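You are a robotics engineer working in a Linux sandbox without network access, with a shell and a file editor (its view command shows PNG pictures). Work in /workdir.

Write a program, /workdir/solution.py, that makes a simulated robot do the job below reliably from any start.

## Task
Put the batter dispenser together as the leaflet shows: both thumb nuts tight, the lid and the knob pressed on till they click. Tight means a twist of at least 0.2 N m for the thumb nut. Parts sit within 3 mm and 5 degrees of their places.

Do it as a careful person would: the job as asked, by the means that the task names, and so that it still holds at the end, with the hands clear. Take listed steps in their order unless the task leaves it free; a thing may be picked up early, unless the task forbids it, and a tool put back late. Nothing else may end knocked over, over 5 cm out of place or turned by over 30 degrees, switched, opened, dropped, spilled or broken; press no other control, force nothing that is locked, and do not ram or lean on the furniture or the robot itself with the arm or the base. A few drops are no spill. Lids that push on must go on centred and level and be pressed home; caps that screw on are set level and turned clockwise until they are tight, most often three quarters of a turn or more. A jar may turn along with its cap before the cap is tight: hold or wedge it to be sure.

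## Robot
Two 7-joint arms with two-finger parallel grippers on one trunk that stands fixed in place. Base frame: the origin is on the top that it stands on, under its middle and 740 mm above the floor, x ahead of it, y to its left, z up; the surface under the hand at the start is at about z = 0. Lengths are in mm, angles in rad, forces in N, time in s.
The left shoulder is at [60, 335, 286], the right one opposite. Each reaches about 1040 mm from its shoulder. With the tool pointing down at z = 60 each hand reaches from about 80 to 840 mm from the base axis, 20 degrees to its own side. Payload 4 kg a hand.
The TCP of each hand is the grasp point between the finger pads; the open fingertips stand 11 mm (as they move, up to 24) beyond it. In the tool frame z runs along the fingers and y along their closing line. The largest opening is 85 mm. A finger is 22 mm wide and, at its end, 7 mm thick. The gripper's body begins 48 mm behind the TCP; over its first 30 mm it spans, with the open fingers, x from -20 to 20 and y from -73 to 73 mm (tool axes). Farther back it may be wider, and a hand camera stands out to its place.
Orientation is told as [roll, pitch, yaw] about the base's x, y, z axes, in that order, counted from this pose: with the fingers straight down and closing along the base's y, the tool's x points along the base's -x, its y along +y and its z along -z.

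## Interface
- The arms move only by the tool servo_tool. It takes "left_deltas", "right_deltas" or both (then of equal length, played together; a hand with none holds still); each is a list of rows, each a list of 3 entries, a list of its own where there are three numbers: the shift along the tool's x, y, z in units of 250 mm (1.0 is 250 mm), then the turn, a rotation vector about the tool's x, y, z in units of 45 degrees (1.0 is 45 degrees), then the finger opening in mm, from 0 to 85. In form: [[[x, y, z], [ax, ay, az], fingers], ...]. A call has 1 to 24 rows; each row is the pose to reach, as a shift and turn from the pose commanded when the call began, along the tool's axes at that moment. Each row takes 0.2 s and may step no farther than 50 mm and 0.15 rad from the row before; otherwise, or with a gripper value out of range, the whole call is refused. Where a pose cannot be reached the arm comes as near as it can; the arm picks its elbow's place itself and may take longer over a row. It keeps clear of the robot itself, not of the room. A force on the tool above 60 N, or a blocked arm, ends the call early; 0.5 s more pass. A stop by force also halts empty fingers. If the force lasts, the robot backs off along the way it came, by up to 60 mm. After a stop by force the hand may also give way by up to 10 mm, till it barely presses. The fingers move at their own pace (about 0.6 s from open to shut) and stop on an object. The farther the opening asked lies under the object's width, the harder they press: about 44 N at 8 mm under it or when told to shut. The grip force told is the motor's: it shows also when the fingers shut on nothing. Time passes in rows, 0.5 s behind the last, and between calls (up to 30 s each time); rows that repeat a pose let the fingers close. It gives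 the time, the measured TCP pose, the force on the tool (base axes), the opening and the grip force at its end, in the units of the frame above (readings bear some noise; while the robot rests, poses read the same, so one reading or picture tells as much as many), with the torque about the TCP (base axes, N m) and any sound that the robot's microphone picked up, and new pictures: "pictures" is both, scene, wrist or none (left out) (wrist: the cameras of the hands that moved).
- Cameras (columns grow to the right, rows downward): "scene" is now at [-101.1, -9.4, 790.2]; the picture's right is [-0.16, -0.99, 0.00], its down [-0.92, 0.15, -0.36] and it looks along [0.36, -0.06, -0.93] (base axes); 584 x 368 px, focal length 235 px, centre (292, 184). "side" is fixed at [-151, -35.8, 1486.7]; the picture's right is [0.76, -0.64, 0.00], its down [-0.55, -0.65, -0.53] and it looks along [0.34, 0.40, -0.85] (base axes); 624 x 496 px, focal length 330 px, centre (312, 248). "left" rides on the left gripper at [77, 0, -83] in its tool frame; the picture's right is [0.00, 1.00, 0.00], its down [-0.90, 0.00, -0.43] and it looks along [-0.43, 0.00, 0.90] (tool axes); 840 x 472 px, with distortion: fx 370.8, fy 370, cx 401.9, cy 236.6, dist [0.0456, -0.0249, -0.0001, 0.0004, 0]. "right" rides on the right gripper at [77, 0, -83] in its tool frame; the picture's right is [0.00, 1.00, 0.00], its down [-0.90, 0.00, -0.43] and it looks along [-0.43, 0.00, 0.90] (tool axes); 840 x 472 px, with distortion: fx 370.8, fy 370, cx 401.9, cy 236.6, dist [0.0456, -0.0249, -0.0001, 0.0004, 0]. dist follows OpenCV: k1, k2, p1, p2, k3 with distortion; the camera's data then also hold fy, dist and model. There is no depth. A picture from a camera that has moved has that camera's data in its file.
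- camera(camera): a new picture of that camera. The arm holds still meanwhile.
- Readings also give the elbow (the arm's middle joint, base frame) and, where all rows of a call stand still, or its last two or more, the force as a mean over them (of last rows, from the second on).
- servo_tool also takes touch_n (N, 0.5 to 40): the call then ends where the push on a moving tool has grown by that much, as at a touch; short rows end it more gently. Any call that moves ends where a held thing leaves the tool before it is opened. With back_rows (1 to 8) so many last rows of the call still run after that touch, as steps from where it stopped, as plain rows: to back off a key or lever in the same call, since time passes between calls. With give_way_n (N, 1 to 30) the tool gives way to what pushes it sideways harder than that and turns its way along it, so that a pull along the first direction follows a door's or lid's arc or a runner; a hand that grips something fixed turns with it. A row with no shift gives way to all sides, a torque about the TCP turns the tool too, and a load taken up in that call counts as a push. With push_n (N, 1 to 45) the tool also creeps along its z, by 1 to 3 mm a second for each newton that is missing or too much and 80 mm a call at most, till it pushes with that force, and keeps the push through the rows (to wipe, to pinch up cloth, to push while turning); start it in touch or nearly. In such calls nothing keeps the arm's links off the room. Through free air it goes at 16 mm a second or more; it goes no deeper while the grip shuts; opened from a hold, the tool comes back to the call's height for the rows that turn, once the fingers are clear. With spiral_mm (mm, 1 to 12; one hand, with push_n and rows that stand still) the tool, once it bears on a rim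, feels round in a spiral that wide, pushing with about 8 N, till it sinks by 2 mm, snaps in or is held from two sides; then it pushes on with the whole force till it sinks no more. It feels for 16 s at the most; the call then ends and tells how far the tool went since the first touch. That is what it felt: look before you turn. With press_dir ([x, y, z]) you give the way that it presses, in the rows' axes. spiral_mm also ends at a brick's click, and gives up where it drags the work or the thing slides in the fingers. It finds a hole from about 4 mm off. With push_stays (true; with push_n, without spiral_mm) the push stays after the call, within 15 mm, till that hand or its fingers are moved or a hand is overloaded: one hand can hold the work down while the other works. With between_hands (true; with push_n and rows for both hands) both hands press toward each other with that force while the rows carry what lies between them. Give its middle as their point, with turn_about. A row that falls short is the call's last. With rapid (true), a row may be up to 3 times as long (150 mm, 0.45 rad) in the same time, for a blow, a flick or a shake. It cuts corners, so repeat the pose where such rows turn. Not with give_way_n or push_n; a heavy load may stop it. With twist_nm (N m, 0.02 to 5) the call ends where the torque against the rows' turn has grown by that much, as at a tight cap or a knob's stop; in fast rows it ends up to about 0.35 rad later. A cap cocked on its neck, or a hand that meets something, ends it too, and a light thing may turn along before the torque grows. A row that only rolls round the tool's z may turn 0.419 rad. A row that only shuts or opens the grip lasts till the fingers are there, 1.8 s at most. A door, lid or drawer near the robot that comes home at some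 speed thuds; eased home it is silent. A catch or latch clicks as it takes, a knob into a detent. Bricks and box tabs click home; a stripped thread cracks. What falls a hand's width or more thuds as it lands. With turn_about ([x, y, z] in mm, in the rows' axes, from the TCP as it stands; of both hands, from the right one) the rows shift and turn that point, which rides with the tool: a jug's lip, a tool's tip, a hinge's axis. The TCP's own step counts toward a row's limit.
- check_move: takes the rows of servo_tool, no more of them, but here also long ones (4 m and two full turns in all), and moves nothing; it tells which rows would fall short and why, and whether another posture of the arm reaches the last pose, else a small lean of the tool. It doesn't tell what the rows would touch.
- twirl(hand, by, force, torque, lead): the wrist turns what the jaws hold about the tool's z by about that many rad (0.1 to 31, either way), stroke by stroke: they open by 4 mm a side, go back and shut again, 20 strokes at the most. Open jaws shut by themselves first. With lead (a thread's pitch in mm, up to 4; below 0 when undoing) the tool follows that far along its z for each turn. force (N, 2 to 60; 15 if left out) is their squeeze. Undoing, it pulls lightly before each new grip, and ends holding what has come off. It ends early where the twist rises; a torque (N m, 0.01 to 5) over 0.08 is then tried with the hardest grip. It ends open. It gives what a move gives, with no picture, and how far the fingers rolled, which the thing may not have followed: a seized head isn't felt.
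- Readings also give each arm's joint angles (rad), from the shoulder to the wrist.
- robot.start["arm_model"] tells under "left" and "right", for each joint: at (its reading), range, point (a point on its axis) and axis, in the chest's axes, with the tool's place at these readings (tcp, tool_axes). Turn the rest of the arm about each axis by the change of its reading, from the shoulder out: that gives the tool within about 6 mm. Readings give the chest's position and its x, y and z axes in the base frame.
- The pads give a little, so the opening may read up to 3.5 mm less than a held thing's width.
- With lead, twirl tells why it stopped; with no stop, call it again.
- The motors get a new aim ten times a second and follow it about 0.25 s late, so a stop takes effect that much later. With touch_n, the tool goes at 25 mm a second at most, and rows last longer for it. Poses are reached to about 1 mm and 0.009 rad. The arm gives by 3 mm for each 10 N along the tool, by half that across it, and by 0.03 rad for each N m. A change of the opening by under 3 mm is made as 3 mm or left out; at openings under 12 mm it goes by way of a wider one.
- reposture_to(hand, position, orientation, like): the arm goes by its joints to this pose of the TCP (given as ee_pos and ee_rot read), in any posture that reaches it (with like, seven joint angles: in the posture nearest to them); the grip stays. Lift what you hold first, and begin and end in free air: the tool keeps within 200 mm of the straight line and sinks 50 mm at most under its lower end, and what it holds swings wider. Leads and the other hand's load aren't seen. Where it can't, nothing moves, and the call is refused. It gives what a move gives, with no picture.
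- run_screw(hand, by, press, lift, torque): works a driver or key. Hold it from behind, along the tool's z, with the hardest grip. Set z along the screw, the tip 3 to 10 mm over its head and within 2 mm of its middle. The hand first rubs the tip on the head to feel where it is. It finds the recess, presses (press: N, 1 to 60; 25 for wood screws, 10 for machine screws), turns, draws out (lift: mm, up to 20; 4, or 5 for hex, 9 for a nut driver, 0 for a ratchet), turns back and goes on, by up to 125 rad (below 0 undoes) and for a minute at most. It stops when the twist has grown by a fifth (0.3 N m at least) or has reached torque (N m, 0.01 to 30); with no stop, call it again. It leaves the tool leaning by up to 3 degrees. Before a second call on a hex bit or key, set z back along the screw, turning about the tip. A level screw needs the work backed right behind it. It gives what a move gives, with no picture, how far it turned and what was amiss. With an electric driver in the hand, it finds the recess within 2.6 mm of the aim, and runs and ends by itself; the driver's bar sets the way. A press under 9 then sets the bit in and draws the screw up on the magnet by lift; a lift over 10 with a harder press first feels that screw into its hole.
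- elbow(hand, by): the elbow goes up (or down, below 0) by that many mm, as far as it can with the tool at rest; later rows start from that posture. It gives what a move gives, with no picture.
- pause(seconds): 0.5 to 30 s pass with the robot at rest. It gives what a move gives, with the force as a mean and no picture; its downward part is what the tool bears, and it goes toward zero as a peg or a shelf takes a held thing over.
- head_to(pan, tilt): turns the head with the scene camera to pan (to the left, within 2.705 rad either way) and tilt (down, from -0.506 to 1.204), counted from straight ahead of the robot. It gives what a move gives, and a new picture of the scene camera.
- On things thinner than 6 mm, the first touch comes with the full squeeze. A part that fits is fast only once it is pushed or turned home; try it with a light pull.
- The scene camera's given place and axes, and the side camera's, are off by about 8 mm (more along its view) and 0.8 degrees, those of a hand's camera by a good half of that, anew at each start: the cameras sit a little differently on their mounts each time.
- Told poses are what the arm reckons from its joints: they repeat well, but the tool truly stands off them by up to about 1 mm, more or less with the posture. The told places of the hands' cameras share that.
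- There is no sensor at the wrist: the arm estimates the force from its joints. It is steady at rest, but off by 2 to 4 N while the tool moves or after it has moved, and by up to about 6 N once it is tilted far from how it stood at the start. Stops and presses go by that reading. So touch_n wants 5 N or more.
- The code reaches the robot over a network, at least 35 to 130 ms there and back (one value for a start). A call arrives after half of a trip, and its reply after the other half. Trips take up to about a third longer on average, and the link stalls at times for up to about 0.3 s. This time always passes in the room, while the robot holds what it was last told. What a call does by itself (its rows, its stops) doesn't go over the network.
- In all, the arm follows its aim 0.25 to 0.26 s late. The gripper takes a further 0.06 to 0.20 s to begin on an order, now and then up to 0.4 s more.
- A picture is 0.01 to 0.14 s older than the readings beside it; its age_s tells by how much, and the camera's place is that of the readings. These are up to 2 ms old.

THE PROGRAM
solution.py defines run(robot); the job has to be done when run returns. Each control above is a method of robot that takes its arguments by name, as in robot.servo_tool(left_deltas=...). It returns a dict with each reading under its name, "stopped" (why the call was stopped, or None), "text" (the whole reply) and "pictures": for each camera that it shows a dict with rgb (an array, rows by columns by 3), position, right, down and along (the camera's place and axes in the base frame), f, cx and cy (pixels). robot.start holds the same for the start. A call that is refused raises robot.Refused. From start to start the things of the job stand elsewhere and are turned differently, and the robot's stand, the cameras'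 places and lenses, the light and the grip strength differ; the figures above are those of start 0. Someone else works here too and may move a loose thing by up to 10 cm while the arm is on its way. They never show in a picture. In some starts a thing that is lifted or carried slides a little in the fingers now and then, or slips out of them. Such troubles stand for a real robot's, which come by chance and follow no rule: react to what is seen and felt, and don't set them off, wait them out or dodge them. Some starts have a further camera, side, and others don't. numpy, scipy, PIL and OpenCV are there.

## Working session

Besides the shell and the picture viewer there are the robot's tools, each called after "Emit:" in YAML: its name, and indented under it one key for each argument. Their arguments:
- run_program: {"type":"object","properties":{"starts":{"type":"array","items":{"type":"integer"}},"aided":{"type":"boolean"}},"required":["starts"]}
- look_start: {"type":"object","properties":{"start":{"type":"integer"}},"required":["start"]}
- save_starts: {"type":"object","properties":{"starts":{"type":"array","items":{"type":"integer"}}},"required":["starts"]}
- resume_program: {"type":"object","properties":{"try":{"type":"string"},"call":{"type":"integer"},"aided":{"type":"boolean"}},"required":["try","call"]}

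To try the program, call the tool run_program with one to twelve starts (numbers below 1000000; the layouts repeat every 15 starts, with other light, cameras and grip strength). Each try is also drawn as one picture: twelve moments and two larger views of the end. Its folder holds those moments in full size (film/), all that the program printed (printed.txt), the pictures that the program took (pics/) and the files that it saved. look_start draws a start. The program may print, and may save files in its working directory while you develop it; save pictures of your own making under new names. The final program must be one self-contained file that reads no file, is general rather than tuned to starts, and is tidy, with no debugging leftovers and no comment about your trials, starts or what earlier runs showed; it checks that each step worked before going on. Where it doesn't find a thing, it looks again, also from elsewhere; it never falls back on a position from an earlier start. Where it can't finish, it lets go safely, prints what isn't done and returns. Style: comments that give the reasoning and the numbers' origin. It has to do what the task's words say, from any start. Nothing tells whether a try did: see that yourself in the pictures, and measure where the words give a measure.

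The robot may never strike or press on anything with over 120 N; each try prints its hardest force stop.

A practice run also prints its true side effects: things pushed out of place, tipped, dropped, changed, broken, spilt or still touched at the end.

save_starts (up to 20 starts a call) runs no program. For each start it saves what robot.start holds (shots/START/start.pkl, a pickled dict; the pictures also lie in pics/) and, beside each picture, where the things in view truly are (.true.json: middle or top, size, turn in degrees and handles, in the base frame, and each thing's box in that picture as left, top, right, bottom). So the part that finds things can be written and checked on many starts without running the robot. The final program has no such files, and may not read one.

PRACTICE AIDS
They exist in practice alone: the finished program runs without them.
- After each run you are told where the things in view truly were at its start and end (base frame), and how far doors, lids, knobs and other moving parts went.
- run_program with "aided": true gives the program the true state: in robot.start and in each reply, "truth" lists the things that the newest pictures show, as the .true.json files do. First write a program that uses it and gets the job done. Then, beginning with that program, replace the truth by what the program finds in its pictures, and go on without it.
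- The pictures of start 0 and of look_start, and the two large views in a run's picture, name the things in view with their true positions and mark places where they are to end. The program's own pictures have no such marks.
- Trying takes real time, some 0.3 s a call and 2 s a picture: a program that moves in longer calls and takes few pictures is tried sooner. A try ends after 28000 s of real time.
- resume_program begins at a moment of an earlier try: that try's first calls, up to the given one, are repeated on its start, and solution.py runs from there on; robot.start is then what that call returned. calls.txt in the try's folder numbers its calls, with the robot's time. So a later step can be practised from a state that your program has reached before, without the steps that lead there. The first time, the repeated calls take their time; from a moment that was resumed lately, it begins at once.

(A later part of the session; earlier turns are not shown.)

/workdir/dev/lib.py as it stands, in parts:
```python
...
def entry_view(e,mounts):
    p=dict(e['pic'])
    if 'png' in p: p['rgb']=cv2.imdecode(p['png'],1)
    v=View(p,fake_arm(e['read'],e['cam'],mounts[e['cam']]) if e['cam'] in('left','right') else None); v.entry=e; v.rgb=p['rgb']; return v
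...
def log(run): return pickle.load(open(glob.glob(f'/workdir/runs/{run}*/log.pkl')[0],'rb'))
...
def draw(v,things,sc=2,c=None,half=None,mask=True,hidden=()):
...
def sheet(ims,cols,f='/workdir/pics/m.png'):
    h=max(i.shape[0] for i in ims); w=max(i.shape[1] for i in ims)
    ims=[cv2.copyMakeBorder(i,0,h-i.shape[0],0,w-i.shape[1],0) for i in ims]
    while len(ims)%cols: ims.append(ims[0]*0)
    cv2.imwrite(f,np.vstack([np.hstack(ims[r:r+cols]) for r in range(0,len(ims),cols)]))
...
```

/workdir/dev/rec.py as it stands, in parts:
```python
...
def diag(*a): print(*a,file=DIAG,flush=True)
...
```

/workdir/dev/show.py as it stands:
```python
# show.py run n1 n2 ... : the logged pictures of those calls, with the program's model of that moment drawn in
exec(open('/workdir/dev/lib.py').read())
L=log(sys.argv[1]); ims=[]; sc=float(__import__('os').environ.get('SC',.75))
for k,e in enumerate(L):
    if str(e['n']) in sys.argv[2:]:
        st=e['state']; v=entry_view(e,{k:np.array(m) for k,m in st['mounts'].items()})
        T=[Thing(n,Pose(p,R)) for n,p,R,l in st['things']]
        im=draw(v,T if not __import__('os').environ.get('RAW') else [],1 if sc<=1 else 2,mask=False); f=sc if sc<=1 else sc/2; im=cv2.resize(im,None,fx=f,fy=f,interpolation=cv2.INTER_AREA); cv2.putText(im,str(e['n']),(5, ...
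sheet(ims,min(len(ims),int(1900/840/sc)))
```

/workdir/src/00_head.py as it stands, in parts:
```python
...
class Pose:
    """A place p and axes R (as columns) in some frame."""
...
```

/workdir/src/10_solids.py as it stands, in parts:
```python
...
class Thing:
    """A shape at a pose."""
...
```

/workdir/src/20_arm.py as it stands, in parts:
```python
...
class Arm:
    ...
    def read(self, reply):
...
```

```bash
cd /workdir; grep -v "find [a-z]* 0" runs/013_start0/diag.txt | cut -c1-200 | sed 's/  */ /g' | head -150
```

```text
 mount left [ 2.92 -1.45 1.95] [-4. 0.2 -5.4]
 mount right [-4.7 4.71 2.81] [ 1.8 0.1 -1.3]
== step 0 tray call 179 t 293 real 150
 mount left [ 2.81 -1.72 2.07] [-4.6 -1.6 1.4]
 [213] still_there tray x2 sup 0.63 moved [-0.5 3.5 0.2] [0. 0. 1.7] at [727.4 371.2 0.2] tilt 0.0 err [0.4 0.2 0.2]
 [220] still_there tray x3 sup 0.61 moved [-0.1 0.1 0. ] [ 0. 0. -0.] at [727.4 371.2 0.3] tilt 0.0 err [0.4 0.2 0.3]
 [231] check_load tray x1 sup 0.56 moved [-0.3 -0. -0.3] [0. 0.2 0.3] at [727. 371. 45.5] tilt 0.2 err [ 0. -0. 0.5]
 [231] took tray True left lean 0 score 22 gap 58.1 squeeze 44.4
 [239] check_load tray x1 sup 0.57 moved [-0. -0. -0.] [0. 0. 0.1] at [303.5 161.7 110.1] tilt 0.1 err [0.5 0.7 0.1]
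 [239] sight_base stand x2 sup 0.58 moved [-0.2 -0.5 -0.3] [0. 0. 0.1] at [369.3 146.2 -0.3] tilt 0.0 err [ 0.3 -0.8 -1. ]
 [251] check_load tray x1 sup 0.53 moved [ 0.1 -0. -0. ] [-0. 0.1 0. ] at [369.4 146.7 23. ] tilt 0.1 err [ 0.3 0.7 -0. ]
 [251] sight_base stand x3 sup 0.53 moved [-0.1 0.1 -0.1] [0. 0. 0.1] at [369.2 146.3 -0.3] tilt 0.0 err [ 0.2 -0.7 -1. ]
 [256] NOTE stopped in row 6 (left hand): the force on the tool changed by as much as was asked | z 44.6 F [-0.8, 2.5, 0.4] M [-0.3, -0.19, 0.12] gap 58.1
 [261] check_load tray x1 sup 0.54 moved [ 0. 0. -0.1] [ 0. -0.3 0. ] at [369. 145.2 22.7] tilt 0.3 err [-0. 0.3 -0.3] truetilt 1
 [261] sight_base stand x3 sup 0.57 moved [0.1 0. 0. ] [ 0. 0. -0.] at [369.3 146.3 -0.3] tilt 0.0 err [ 0.3 -0.7 -1. ]
 [266] NOTE stopped in row 6 (left hand): the force on the tool changed by as much as was asked | z 41.7 F [0.1, -0.3, 2.4] M [0.04, 0.0, 0.08] gap 58.1
 [266] set in, over seat by [ 0.6 -0.3 1. ]
 [273] check_seated tray x2 sup 0.54 moved [ 0.9 1.1 -1.2] [ 2.6 1.9 -0.1] at [369.9 147.8 14.2] tilt 3.2 err [ 0.2 1.4 -1.8]
== step 1 grid call 273 t 451 real 216
 [281] still_there grid x2 sup 0.75 moved [-0.1 1.8 -0.3] [0. 0. 0.1] at [605. 223.1 -0.3] tilt 0.0 err [ 0. 0.1 -0.3]
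 [288] still_there grid x3 sup 0.75 moved [0.1 0.1 0.1] [0. 0. 0.] at [605.1 223.2 -0.3] tilt 0.0 err [ 0.1 0.2 -0.3]
 [299] check_load grid x1 sup 0.74 moved [ 0.6 -0.1 -0.2] [-0. -0.2 -0. ] at [605.2 223.6 44. ] tilt 0.2 err [1.3 0.7 0. ]
 [299] took grid True left lean 0 score 22 gap 18.5 squeeze 44.1
 [307] check_load grid x1 sup 0.49 moved [ 0.3 -0.4 0.8] [ 0. 0.1 -0.6] at [303.8 162.9 108.1] tilt 0.1 err [0.8 0.9 2.1] truetilt 4
 [307] sight_base tray x2 sup 0.70 moved [ 0.9 -1.7 0.7] [0. 0. 0.1] at [370.8 146.1 16.1] tilt 0.0 err [0.8 0.1 0.1]
 [313] check_load grid x1 sup 0.69 moved [-0.2 -0.1 -0.7] [ 0. 0.4 -0.2] at [371. 146. 40.4] tilt 0.7 err [0.8 1. 3.4] truetilt 4
 [313] sight_base tray x3 sup 0.66 moved [-0. 0.3 0. ] [0. 0. 0.4] at [370.8 146.5 16.2] tilt 0.0 err [0.8 0.5 0.2]
 [319] NOTE stopped in row 5 (left hand): the force on the tool changed by as much as was asked | z 59.7 F [-2.3, 0.1, 2.2] M [-0.04, -0.43, 0.19] gap 18.5
 [319] set in, over seat by [ 0.9 -1. -0.4]
 [325] check_seated grid x2 sup 0.75 moved [ 0.9 -1.3 -0.4] [-0.1 0.3 -0.9] at [371.6 145.1 19.8] tilt 0.3 err [ 0.7 -0.8 -0.2]
== step 2 bridge call 325 t 515 real 246
 [331] still_there bridge x2 sup 0.66 moved [-1.3 1.3 -0.5] [ 0. 0. -0.] at [529.4 349.2 13.5] tilt 0.0 err [ 0.4 0.2 -0.5]
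 [334] still_there bridge x3 sup 0.63 moved [-0.2 -0.1 -0.1] [ 0. 0. -0.] at [529.2 349.2 13.4] tilt 0.0 err [ 0.2 0.2 -0.6]
 [345] check_load bridge x1 sup 0.68 moved [-0.3 -0.2 0.1] [-0. -0.5 0.1] at [527.4 349.4 58.1] tilt 0.5 err [-0.5 0.4 -0.9]
 [345] took bridge True left lean 0 score 23 gap 53.9 squeeze 43.2
 [353] check_load bridge x1 sup 0.46 moved [0.8 1.2 0.9] [-0. 0.1 0.2] at [304.4 161. 108.7] tilt 0.2 err [ 1.4 -0.9 3.7]
 [353] sight_base stand x2 sup 0.00 moved [0. 0. 0.] [0. 0. 0.] at [369.3 146.3 -0.3] tilt 0.0 err [ 0.3 -0.7 -1. ]
 [353] set_in raised Trouble: the stand isn't where it was
 [357] check_load bridge x1 sup 0.39 moved [ 0.9 -0.7 1.8] [-0. 0.3 0.3] at [713.1 453.4 48. ] tilt 0.3 err [1.1 1.4 2. ]
== step 2 bridge call 364 t 567 real 272
 [371] still_there bridge x2 sup 0.59 moved [-0.6 -0.6 -0.2] [0. 0. 0.5] at [711.9 451.5 -0.2] tilt 0.0 err [-0.1 0.5 -0.2]
 [375] still_there bridge x3 sup 0.60 moved [-0.2 -0.2 -0.2] [ 0. 0. -0.] at [711.7 451.4 -0.4] tilt 0.0 err [-0.3 0.4 -0.4]
 [386] check_load bridge x1 sup 0.65 moved [ 0.1 -0.3 -0.1] [-0. -0.3 0.2] at [710.5 450.8 38.4] tilt 0.7 err [-0.5 -0.2 -0.6]
 [386] took bridge True left lean 0 score 23 gap 53.9 squeeze 43.3
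 [394] check_load bridge x1 sup 0.67 moved [ 0.1 0. -0.1] [-0. -0.1 -0.1] at [303.1 160.6 109.8] tilt 0.3 err [ 0.1 -0.3 -1.2]
 [394] sight_base stand x2 sup 0.00 moved [0. 0. 0.] [0. 0. 0.] at [369.3 146.3 -0.3] tilt 0.0 err [ 0.3 -0.7 -1. ]
 [394] set_in raised Trouble: the stand isn't where it was
 [398] check_load bridge x1 sup 0.54 moved [ 0.8 -0.1 1.7] [ 0. -0.4 0.2] at [713.2 453. 48.3] tilt 0.5 err [0.2 1.1 0.3] truetilt 1
== step 2 bridge call 405 t 621 real 300
 [411] still_there bridge x2 sup 0.57 moved [ 0.6 -0.5 -0.1] [ 0. 0. -0.2] at [713.1 451.6 -0.1] tilt 0.0 err [ 0.1 0.6 -0.1]
 [417] still_there bridge x3 sup 0.60 moved [-0.2 -0.1 -0.2] [ 0. 0. -0.] at [712.9 451.5 -0.3] tilt 0.0 err [-0.1 0.5 -0.3]
 [428] check_load bridge x1 sup 0.67 moved [-0.2 -0.3 0.1] [-0. -0.4 0.1] at [712.2 451.1 39. ] tilt 0.4 err [ 0.3 0.1 -0. ]
 [428] took bridge True left lean 0 score 23 gap 53.9 squeeze 42.3
 [436] check_load bridge x1 sup 0.65 moved [ 0. 0. -0.1] [-0. -0.2 -0.1] at [302.7 160.7 109.3] tilt 0.1 err [-0.3 -0.3 -0.7] truetilt 1
 [436] sight_base stand x2 sup 0.86 moved [ 0. -0.1 0.1] [ 0. 0. -0.] at [369.3 146.2 -0.1] tilt 0.0 err [ 0.3 -0.8 -0.8]
 [447] check_load bridge x1 sup 0.69 moved [ 0. 0. -0.] [0. 0.2 0. ] at [368.7 146.7 99.3] tilt 0.6 err [-0.3 -0.3 -0.7] truetilt 1
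 [447] sight_base stand x3 sup 0.81 moved [0.1 0.1 0.1] [ 0. 0. -0.] at [369.4 146.3 -0. ] tilt 0.0 err [ 0.4 -0.7 -0.7]
 [453] set in, over seat by [-0.7 0.2 -0.7]
 [461] check_seated bridge x2 sup 0.61 moved [-0.2 -0.3 -0.2] [ 0.1 0.4 -0. ] at [369.2 146.1 77.8] tilt 0.4 err [ 0.2 0.1 -0.2]
== step 3 nut call 461 t 685 real 331
 [469] still_there nut x2 sup 0.57 moved [ 0.1 0.3 -0.5] [0. 0. 0.] at [534.5 59. -0.5] tilt 0.0 err [ 0.5 0. -0.5]
 [475] still_there nut x3 sup 0.57 moved [-0.1 -0.1 -0.1] [0. 0. 0.] at [534.4 59. -0.6] tilt 0.0 err [ 0.4 -0. -0.6]
 [486] check_load nut x1 sup 0.46 moved [-0.8 -0.2 0.3] [0. 0.2 0. ] at [533.5 59.2 44.4] tilt 0.2 err [-0.4 0.2 -0.6] truetilt 1
 [486] took nut True left lean 0 score 23 gap 24.0 squeeze 43.8
 [493] check_load nut x1 sup 0.40 moved [-0.8 -0. 0.5] [-0. 0.2 0. ] at [322.1 159.5 109.2] tilt 0.2 err [-0.9 1.5 -1.8] truetilt 1
 [493] sight_base stand x2 sup 0.33 moved [ 1.5 -1. -0.6] [ 0. 0. -0.4] at [370.9 145.3 -0.6] tilt 0.0 err [ 1.9 -1.7 -1.3]
 [504] check_load nut x1 sup 0.48 moved [-0.1 -0.3 0.4] [-0. 0.1 -0. ] at [309.6 91.9 99.3] tilt 0.2 err [-0.4 2. -1.7] truetilt 1
 [504] sight_base stand x3 sup 0.45 moved [-0.9 2.1 -0.7] [0. 0. 0.5] at [370. 147.4 -1.3] tilt 0.0 err [ 1. 0.4 -2. ]
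 [509] NOTE stopped in row 5 (left hand): the force on the tool changed by as much as was asked | z 121.0 F [-1.0, 1.2, 0.7] M [-0.14, -0.1, 0.2] gap 24.0
 [509] set in, over seat by [-0.8 0.1 -0.9]
 [510] NOTE fingers rolled: 16.406 | z 117.1 F [0.8, 0.7, 2.8] M [-0.23, 0.08, 0.05] gap 36.1
 [510] NOTE strokes: 6 | z 117.1 F [0.8, 0.7, 2.8] M [-0.23, 0.08, 0.05] gap 36.1
 [511] NOTE fingers rolled: 15.708 | z 113.9 F [-0.9, 0.5, 0.5] M [-0.04, -0.23, 0.06] gap 36.7
 [511] NOTE strokes: 6 | z 113.9 F [-0.9, 0.5, 0.5] M [-0.04, -0.23, 0.06] gap 36.7
 [512] NOTE fingers rolled: 5.812 | z 111.1 F [-0.3, 1.2, -0.9] M [-0.13, -0.14, 0.07] gap 36.7
 [512] NOTE strokes: 5 | z 111.1 F [-0.3, 1.2, -0.9] M [-0.13, -0.14, 0.07] gap 36.7
 [512] NOTE stopped: the twist at the wrist rose to the torque asked for | z 111.1 F [-0.3, 1.2, -0.9] M [-0.13, -0.14, 0.07] gap 36.7
 [522] check_seated nut x2 sup 0.54 moved [-0. -1.7 0.8] [-0.7 0.8 -0. ] at [308.4 91.4 85.5] tilt 1.0 err [ 0.5 -0.5 -0.5]
== step 4 nut call 522 t 936 real 455
 [529] still_there nut x2 sup 0.54 moved [-0.1 -0.1 -0.3] [0. 0. 0.] at [555.2 273.2 -0.3] tilt 0.0 err [ 0.2 0.2 -0.3]
 [534] still_there nut x3 sup 0.56 moved [ 0. 0. -0.1] [0. 0. 0.] at [555.2 273.2 -0.4] tilt 0.0 err [ 0.2 0.2 -0.4]
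 [545] check_load nut x1 sup 0.41 moved [-0.8 -0.1 0.6] [0. 0.2 0. ] at [554.9 273.6 44. ] tilt 0.2 err [-0.1 0.6 -1. ]
 [545] took nut True left lean 0 score 23 gap 26.0 squeeze 43.4
 [551] check_load nut x1 sup 0.46 moved [-0.8 -0. 0.7] [0. 0.5 0. ] at [410.7 266.3 116.7] tilt 0.4 err [-1.4 0.3 -1.3]
 [551] sight_base stand x2 sup 0.62 moved [-1.7 -0.8 1. ] [0. 0. 0.2] at [368.3 146.6 -0.3] tilt 0.0 err [-0.7 0.6 -1. ]
 [562] check_load nut x1 sup 0.47 moved [-0.1 0.1 0.3] [0. 0.3 0. ] at [429.8 201.2 99.8] tilt 0.5 err [-1.3 0.3 -2.2]
 [562] sight_base stand x3 sup 0.55 moved [ 0.1 -0. 0. ] [0. 0. 0.1] at [368.4 146.6 -0.3] tilt 0.0 err [-0.6 0.6 -1. ]
 [566] NOTE stopped in row 6 (left hand): the force on the tool changed by as much as was asked | z 121.5 F [-0.2, 1.3, 0.1] M [-0.03, -0.17, 0.18] gap 26.0
 [566] set in, over seat by [ 0.2 0.1 -1.9]
 [567] NOTE fingers rolled: 16.406 | z 118.5 F [-0.8, 0.8, 1.8] M [-0.14, -0.21, 0.15] gap 38.5
 [567] NOTE strokes: 6 | z 118.5 F [-0.8, 0.8, 1.8] M [-0.14, -0.21, 0.15] gap 38.5
 [568] NOTE fingers rolled: 15.708 | z 115.6 F [-1.0, -0.4, 0.7] M [0.07, -0.25, 0.02] gap 38.7
 [568] NOTE strokes: 6 | z 115.6 F [-1.0, -0.4, 0.7] M [0.07, -0.25, 0.02] gap 38.7
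 [569] NOTE fingers rolled: 5.812 | z 114.3 F [0.7, -1.9, 2.2] M [0.3, -0.07, 0.0] gap 38.1
 [569] NOTE strokes: 4 | z 114.3 F [0.7, -1.9, 2.2] M [0.3, -0.07, 0.0] gap 38.1
 [569] NOTE stopped: the twist at the wrist rose to the torque asked for | z 114.3 F [0.7, -1.9, 2.2] M [0.3, -0.07, 0.0] gap 38.1
 [571] check_seated raised Trouble: no room to look
== step 4 nut call 573 t 1172 real 584
 [579] still_there nut x2 sup 0.57 moved [ 1.1 -0. -0.3] [0. 0. 0.] at [430.7 201.2 85.4] tilt 0.0 err [-0.3 0.2 -0.6]
 [586] still_there nut x3 sup 0.55 moved [-0.1 -0.1 -0. ] [0. 0. 0.] at [430.6 201. 85.4] tilt 0.0 err [-0.4 0. -0.6]
 [597] check_load nut x1 sup 0.23 moved [1.3 0.9 0.4] [0. 0.1 0. ] at [426.8 199.4 126. ] tilt 0.8 err [ 0.8 -1.7 3. ] truetilt 13
 [597] take raised Slipped: it isn't seen in the fingers
 [597] fetch raised Slipped: it isn't seen in the fingers
== step 4 nut call 599 t 1207 real 601
 [688] hunt raised Trouble: the nut isn't to be found
 [688] fetch raised Trouble: the nut isn't to be found
== step 4 nut call 690 t 1338 real 666
 [774] hunt raised Trouble: the nut isn't to be found
 [774] fetch raised Trouble: the nut isn't to be found
== step 4 nut call 776 t 1467 real 728
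 [865] hunt raised Trouble: the nut isn't to be found
 [865] fetch raised Trouble: the nut isn't to be found
== step 4 nut call 867 t 1600 real 792
 [949] hunt raised Trouble: the nut isn't to be found
 [949] fetch raised Trouble: the nut isn't to be found
Traceback (most recent call last):
 File "solution.py", line 1626, in run
 for step in STEPS[first:]: job.persevere(step)
 ~~~~~~~~~~~~~^^^^^^
 File "solution.py", line 1540, in persevere
 raise trouble
 File "solution.py", line 1537, in persevere
 return self.do(step)
 ~~~~~~~^^^^^^
 File "solution.py", line 1615, in do
 return _do(self,step)
 File "solution.py", line 1499, in do
 plan = self.fetch(step)
 File "solution.py", line 1601, in g
 try: o=f(self,*a,**k)
 ~^^^^^^^^^^^^^
 File "solution.py", line 1377, in fetch
 self.hunt(step.part)
 ~~~~~~~~~^^^^^^^^^^^
 File "solution.py", line 1601, in g
 try: o=f(self,*a,**k)
 ~^^^^^^^^^^^^^
 File "solution.py", line 1401, in hunt
 raise Trouble(f"the {name} isn't to be found")
<run_path>.Trouble: the nut isn't to be found
```

```bash
cd /workdir && python dev/show.py 013_start0 231 237 239 251 271 273 307 313 351 353 447 493 504 562 522; grep "find [a-z]* 0" runs/013_start0/diag.txt | head -22 | cut -c1-60 | tr '\n' ';' | sed 's/  */ /g'
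```

```text
 [64] find stand 0.62 [374. 149. 0.] 0; [64] find leaflet 0.62 [448. 556. 0.] 0; [64] find block 0.7 [305. -99. 0.] 0; [64] find hopper 0.67 [149. 109. 0.] 0; [64] find lid 0.66 [ 83. -94. 0.] 0; [64] find bridge 0.78 [530. 351. 14.] 0; [64] find strainer 0.79 [ 236. -228. 0.] 0; [64] find tray 0.5 [727. 374. 0.] 0; [64] find grid 0.63 [608. 225. 0.] 0; [64] find nozzle 0.56 [234. 306. 0.] 0; [64] find ring 0.91 [605. 124. 0.] 0; [64] find knob 0.73 [705. 187. 0.] 0; [64] find nut 0.7 [539. 59. 0.] 0; [64] find nut 0.69 [556. 275. 0.] 0; [64] find spring 0.53 [216. -74. 0.] 0; [605] find nut 0.32 [483. 241. 6.] 51; [628] find nut 0.33 [443. 249. 6.] 51; [688] find nut 0.33 [453. 239. 12.] 90; [697] find nut 0.32 [481. 243. 6.] 51; [720] find nut 0.33 [445. 248. 6.] 51; [774] find nut 0.35 [ 128. -423. 12.] 90; [783] find nut 0.35 [482. 240. 6.] 51;
```

View /workdir/pics/m.png

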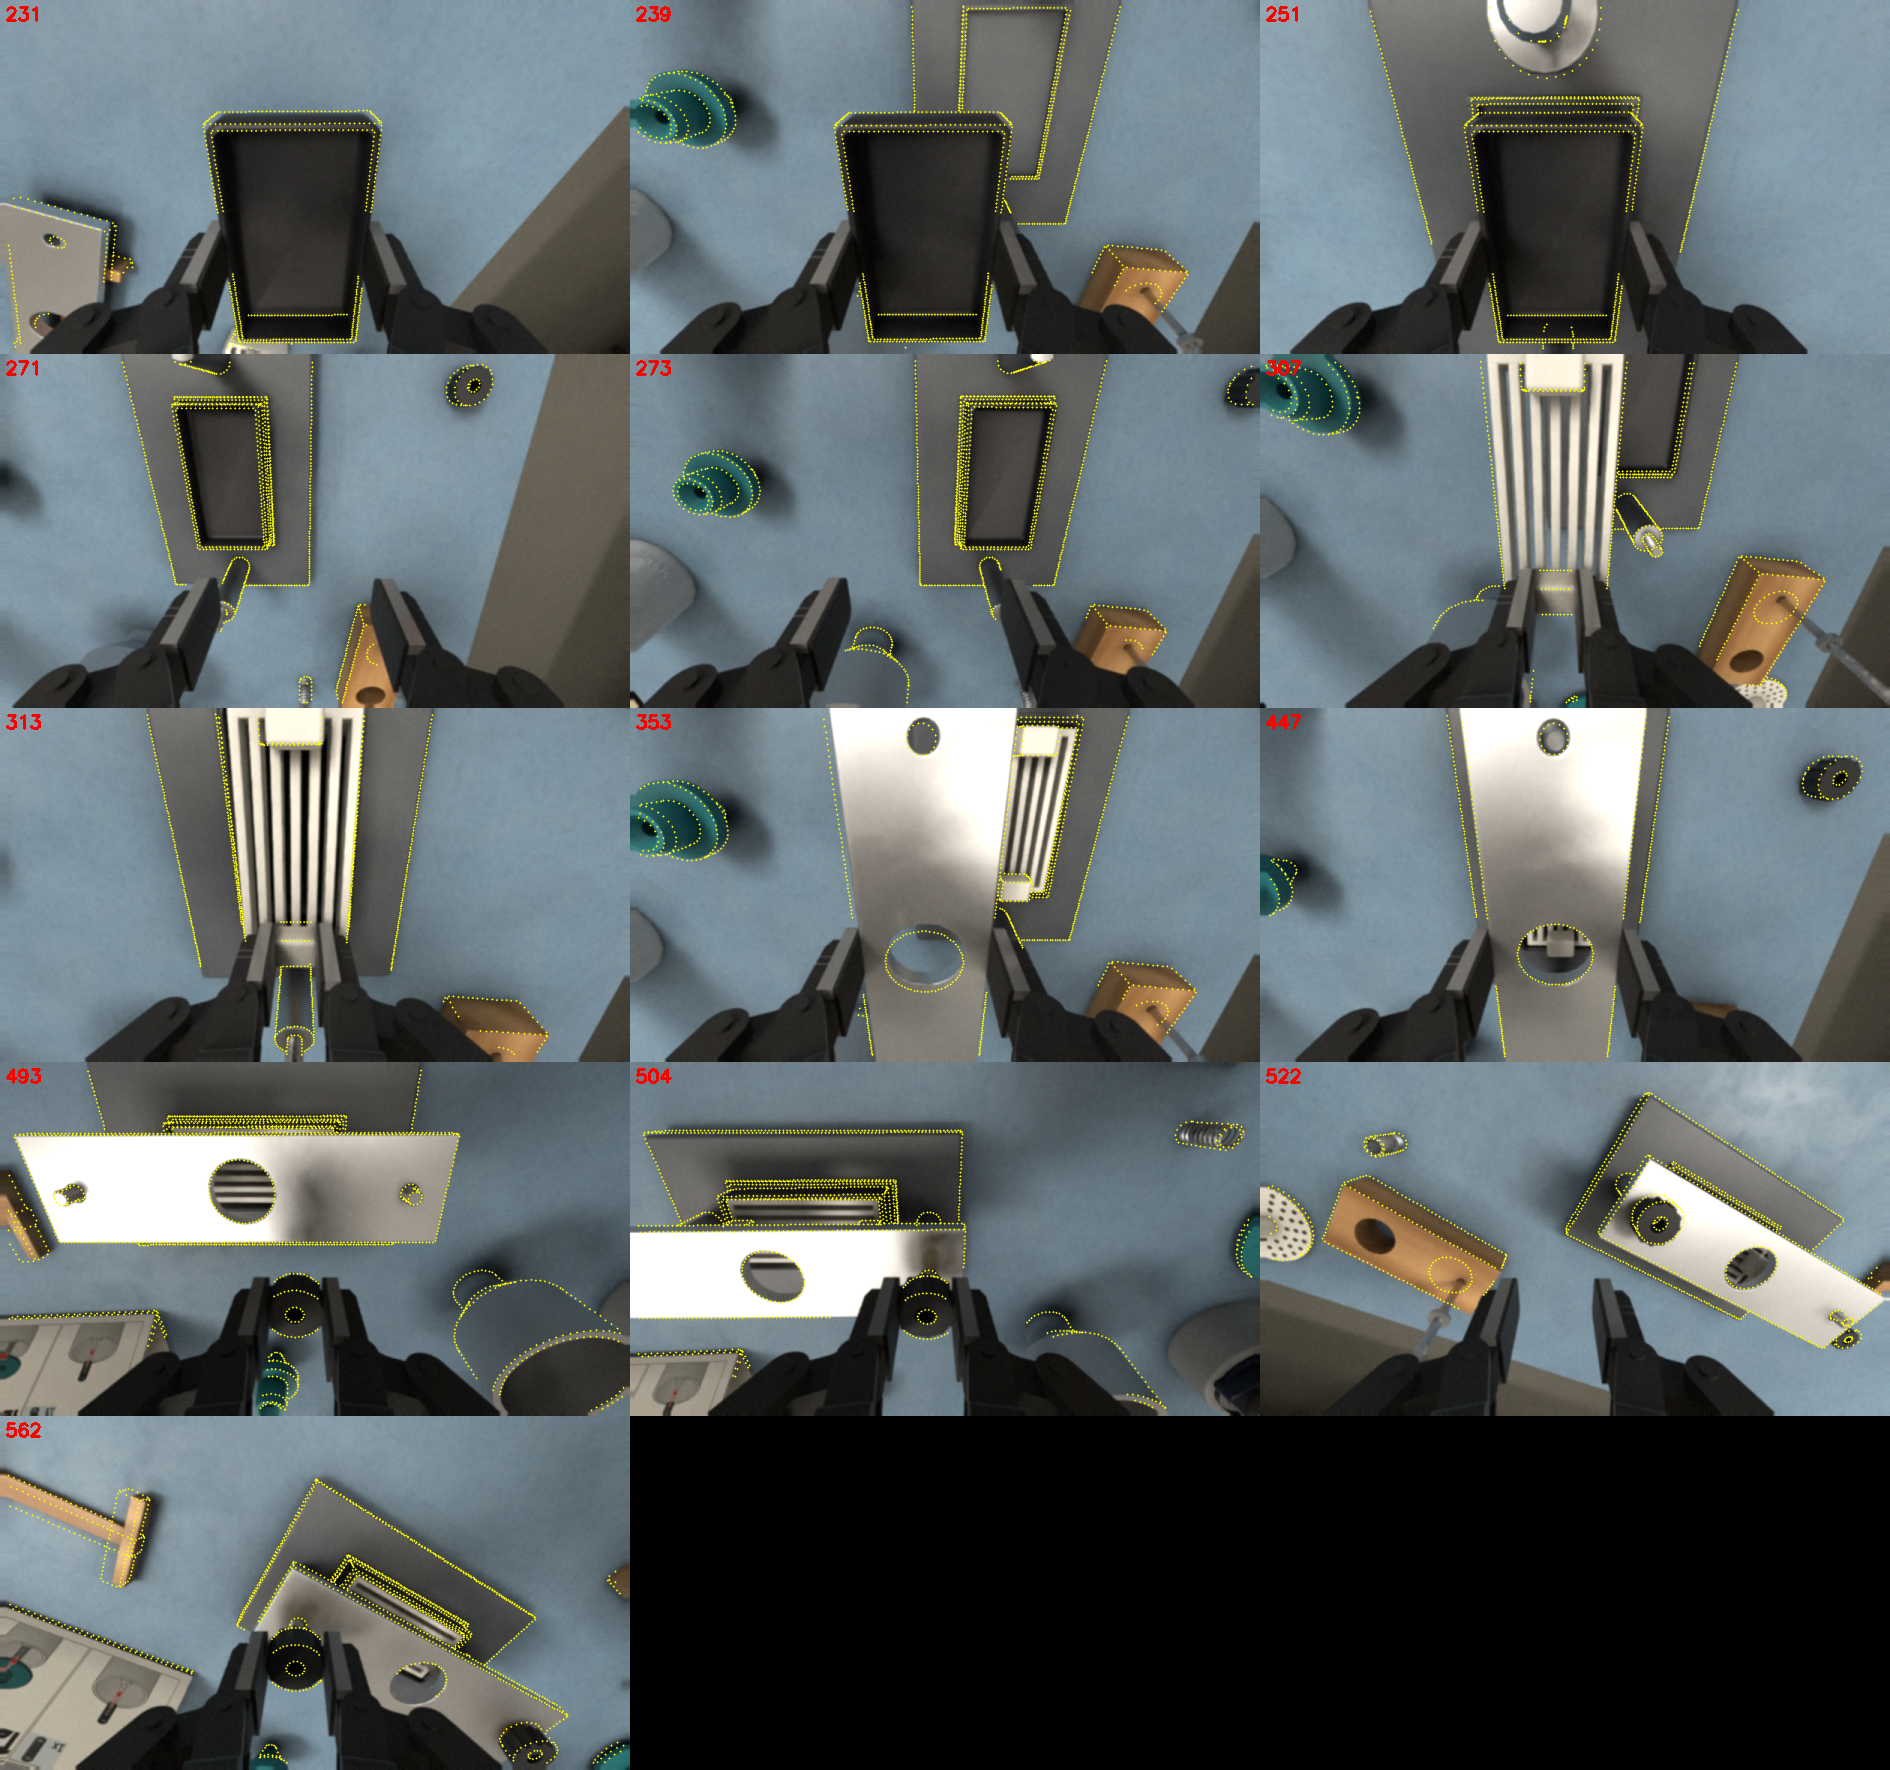

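```bash
cd /workdir && cat > dev/d.sh <<'E'
# d.sh run from-pattern [lines]
cat /workdir/runs/$1*/diag.txt | sed -n "/$2/,\$p" | grep -v '^ *File\|^ *[~^]\+$\|^    [a-z]\|strokes:' | sed 's/  */ /g; s/the force on the tool changed by as much as was asked/touch/; s/stopped in row \([0-9]*\) ([a-z]* hand)/r\1/; s/\[ /[/g; s/-0\. /0 /g; s/\. / /g; s/\.\]/]/g; s/ M \[[^]]*\]//' | cut -c1-170 | head -${3:-60}
E
sh dev/d.sh 013_start1 "step 2" 30; grep -c . runs/013_start1/diag.txt; grep "find [a-z]* 0" runs/013_start1/diag.txt | head -16 | cut -c1-60 | tr '\n' ';' | sed 's/  */ /g'
cat > /tmp/t6.py <<'E'
exec(open('/workdir/dev/lib.py').read())
L=log('013_start0'); ims=[]
for n,name in((475,'nut'),(486,'nut'),(504,'nut'),(534,'nut'),(545,'nut'),(562,'nut'),(579,'nut'),(586,'nut')):
    e=[e for e in L if e['n']==n][0]; st=e['state']; v=entry_view(e,{k:np.array(m) for k,m in st['mounts'].items()})
    T=[Thing(n,Pose(p,R)) for n,p,R,l in st['things']]; t=min([t for t in T if t.name==name],key=lambda t:np.linalg.norm(t.middle-v.tool.p))
    v.tone=np.sqrt((v.tone**2-8)*2+8)
    ims.append(draw(v,[t],4,t.middle,220,mask=False))
sheet(ims,4)
E
python /tmp/t6.py
```

```text
== step 2 bridge call 201 t 330 real 152
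 [210] still_there bridge x2 sup 0.64 moved [0.9 -0.8 -0.2] [0 0 -0.1] at [579 444.3 13.8] tilt 0.0 err [-1 0.3 -0.2]
 [215] still_there bridge x3 sup 0.61 moved [-0.1 -0.2 -0.1] [0 0 0.1] at [578.8 444.1 13.8] tilt 0.0 err [-1.2 0.1 -0.2]
 [226] check_load bridge x1 sup 0.70 moved [-0.1 -0.2 0.6] [0 -0.7 0.1] at [578.7 443.6 58 ] tilt 0.7 err [-1.3 0.6 -1 ]
 [226] took bridge True left lean 0 score 23 gap 53.8 squeeze 42.4
 [234] check_load bridge x1 sup 0.66 moved [0 0.1 -0.2] [0 -0.2 0 ] at [359.3 174.9 110.1] tilt 0.1 err [-0.7 0.9 0.1] truetilt 1
 [234] sight_base stand x2 sup 0.00 moved [0 0 0] [0 0 0] at [425.4 161.7 0 ] tilt 0.0 err [-1.6 1.7 -0.7]
 [234] set_in raised Trouble: the stand isn't where it was
== step 2 bridge call 235 t 373 real 173
 [241] still_there bridge x2 sup 0.08 moved [-9.3 -7.5 0.8] [0 0 -2.1] at [298.6 194.8 224.8] tilt 0.8 err [-42.4 -0.2 213.8] truetilt 16
 [241] take raised Trouble: the bridge isn't where it was
 [241] fetch raised Trouble: the bridge isn't where it was
== step 2 bridge call 242 t 382 real 177
 [254] find bridge 0.64 [339 196 14] 0
 mount right [0.3 3.29 -6.31] [-7.6 -3 -1.3]
 [282] still_there bridge x2 sup 0.39 moved [2.1 -0.6 0.2] [0 0 -0.2] at [341.4 195.6 14.2] tilt 0.0 err [0.4 0.6 3.2] truetilt 16
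 [282] take raised Trouble: the bridge isn't where it was
 [282] fetch raised Trouble: the bridge isn't where it was
== step 2 bridge call 284 t 469 real 213
 [291] find bridge 0.69 [339 196 14] 0
 [298] still_there bridge x2 sup 0.39 moved [1.9 -0.9 -0.2] [0 0 -0] at [341.2 195.5 13.8] tilt 0.0 err [0.2 0.5 2.8] truetilt 16
 [298] take raised Trouble: the bridge isn't where it was
 [298] fetch raised Trouble: the bridge isn't where it was
== step 2 bridge call 300 t 492 real 224
 [307] find bridge 0.68 [340 196 14] 0
 [314] still_there bridge x2 sup 0.39 moved [1.8 -0.6 0.3] [0 0 -0.1] at [341.4 195.7 14.3] tilt 0.0 err [0.4 0.7 3.3] truetilt 16
 [314] take raised Trouble: the bridge isn't where it was
 [314] fetch raised Trouble: the bridge isn't where it was
== step 2 bridge call 316 t 514 real 236
 [323] find bridge 0.67 [339 196 14] 0
103
 [64] find stand 0.57 [427. 166. 0.] 0; [64] find leaflet 0.52 [372. 532. 0.] 0; [64] find block 0.77 [ 374. -113. 0.] 0; [64] find hopper 0.57 [180. 260. 0.] 0; [64] find lid 0.63 [132. 43. 0.] 0; [64] find bridge 0.9 [576. 447. 14.] 0; [64] find strainer 0.82 [ 203. -133. 0.] 0; [64] find tray 0.61 [555. 286. 0.] 0; [64] find grid 0.77 [712. 331. 0.] 0; [64] find nozzle 0.58 [ 166. -257. 0.] 0; [64] find ring 0.91 [775. 460. 0.] 0; [64] find knob 0.75 [649. 395. 0.] 0; [64] find nut 0.77 [815. 327. 0.] 0; [64] find nut 0.72 [513. 103. 0.] 0; [64] find spring 0.52 [290. 48. 0.] 0; [254] find bridge 0.64 [339. 196. 14.] 0;
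```

View /workdir/pics/m.png

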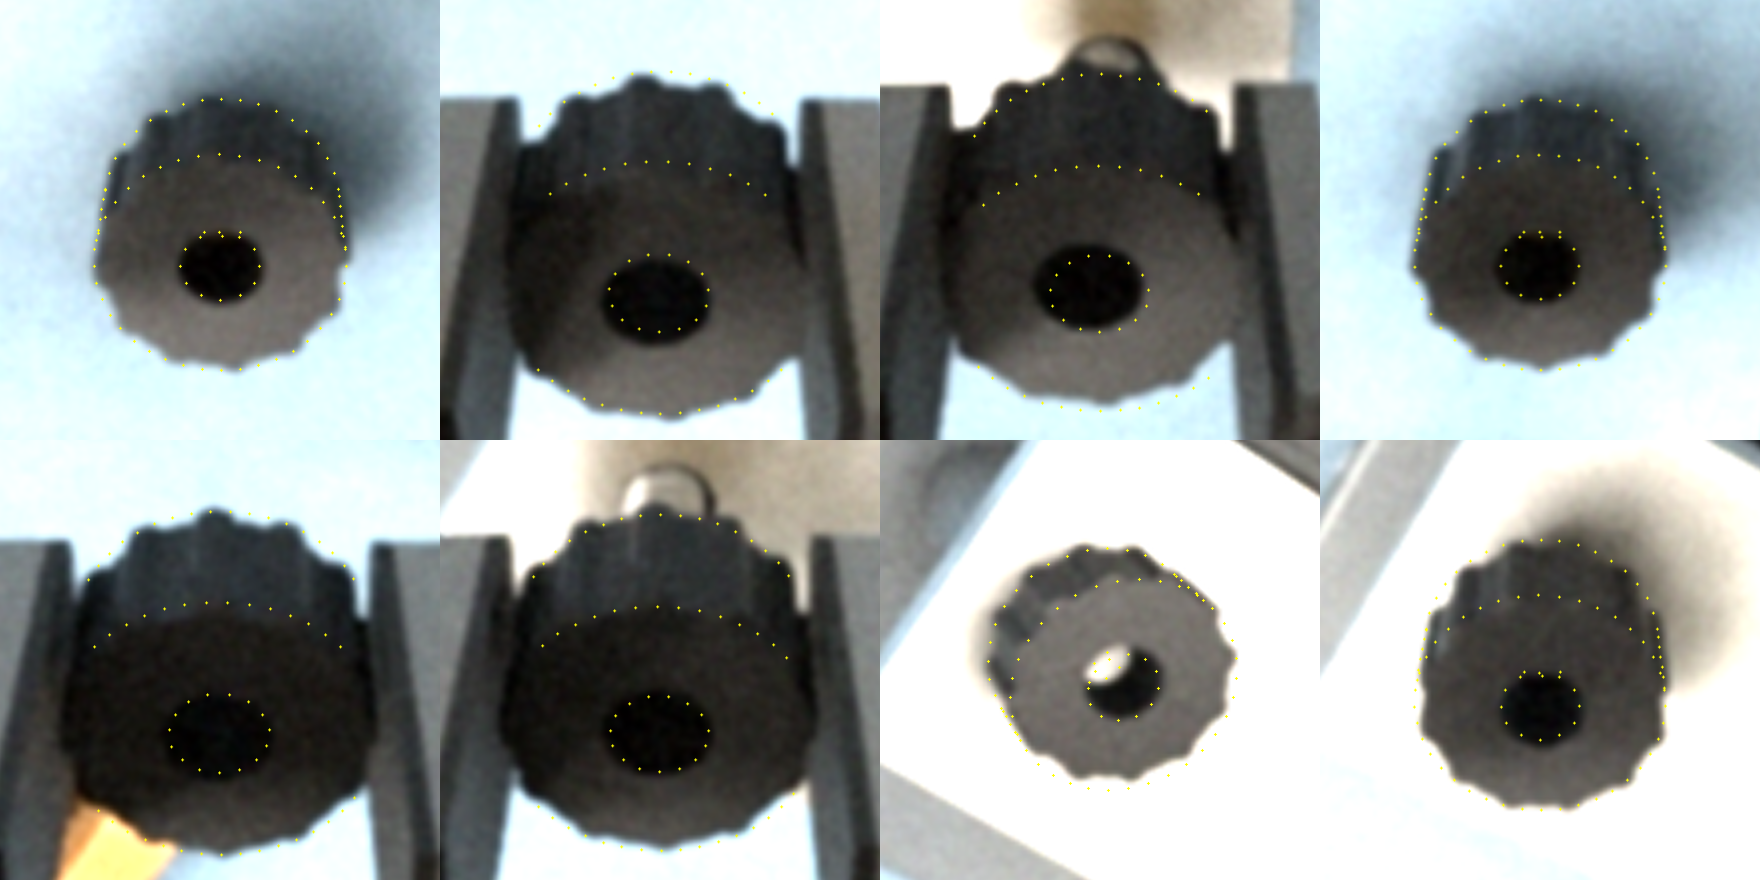

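```bash
cd /workdir && awk 'NR>=273 && NR<=326 {printf "%s:%s %.1f; ", $1, substr($4,1,5), $2-p} {p=$2}' runs/013_start0/calls.txt; echo; awk 'NR>=3 && NR<=40 {printf "%s %.1f; ", substr($4,1,5), $2-p} {p=$2}' runs/013_start0/calls.txt; echo;  awk 'NR>=179 && NR<=212 {printf "%s %.1f; ", substr($4,1,5), $2-p} {p=$2}' runs/013_start0/calls.txt
```

```text
273:servo 0.8; 274:servo 1.7; 275:repos 3.1; 276:repos 1.0; 277:servo 0.8; 278:repos 1.0; 279:repos 1.7; 280:repos 0.8; 281:servo 0.8; 282:repos 1.0; 283:repos 1.4; 284:servo 1.0; 285:servo 0.8; 286:servo 0.8; 287:servo 0.8; 288:servo 0.9; 289:servo 0.9; 290:servo 0.8; 291:servo 0.8; 292:servo 0.9; 293:servo 2.0; 294:servo 0.8; 295:servo 0.8; 296:servo 0.8; 297:servo 1.2; 298:servo 1.6; 299:servo 0.9; 300:repos 1.4; 301:repos 2.2; 302:repos 0.9; 303:servo 0.8; 304:repos 1.3; 305:repos 1.6; 306:repos 1.3; 307:servo 0.8; 308:repos 1.5; 309:repos 1.2; 310:repos 1.2; 311:servo 0.8; 312:servo 3.4; 313:servo 0.8; 314:servo 1.0; 315:servo 0.8; 316:servo 0.8; 317:servo 0.9; 318:servo 1.8; 319:servo 2.0; 320:servo 1.2; 321:servo 2.2; 322:repos 1.4; 323:servo 0.8; 324:repos 1.8; 325:servo 0.8; 326:servo 1.4; 
repos 2.4; repos 8.7; repos 0.9; repos 0.8; repos 4.2; repos 4.2; repos 0.8; head_ 1.2; repos 1.0; repos 2.1; servo 0.9; repos 2.6; servo 0.8; repos 2.3; servo 0.8; repos 2.7; servo 0.8; repos 2.5; servo 0.8; repos 2.3; servo 0.8; repos 3.2; repos 0.8; servo 0.8; repos 0.9; repos 1.7; repos 0.8; servo 0.9; repos 0.9; repos 1.5; repos 0.9; servo 0.8; repos 0.9; repos 1.7; repos 0.8; servo 0.8; repos 1.0; repos 1.5; 
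servo 0.8; repos 10.3; repos 3.2; repos 3.2; repos 0.8; repos 2.2; repos 4.8; repos 4.8; repos 1.1; servo 0.8; repos 0.9; repos 5.1; repos 0.8; servo 0.9; repos 5.5; repos 0.8; servo 0.8; repos 1.0; repos 5.1; repos 0.8; servo 0.8; repos 1.0; repos 2.8; repos 0.8; servo 0.8; repos 10.2; repos 0.8; servo 0.8; servo 2.1; repos 1.0; repos 8.5; repos 1.3; servo 0.8; repos 2.7; 
```

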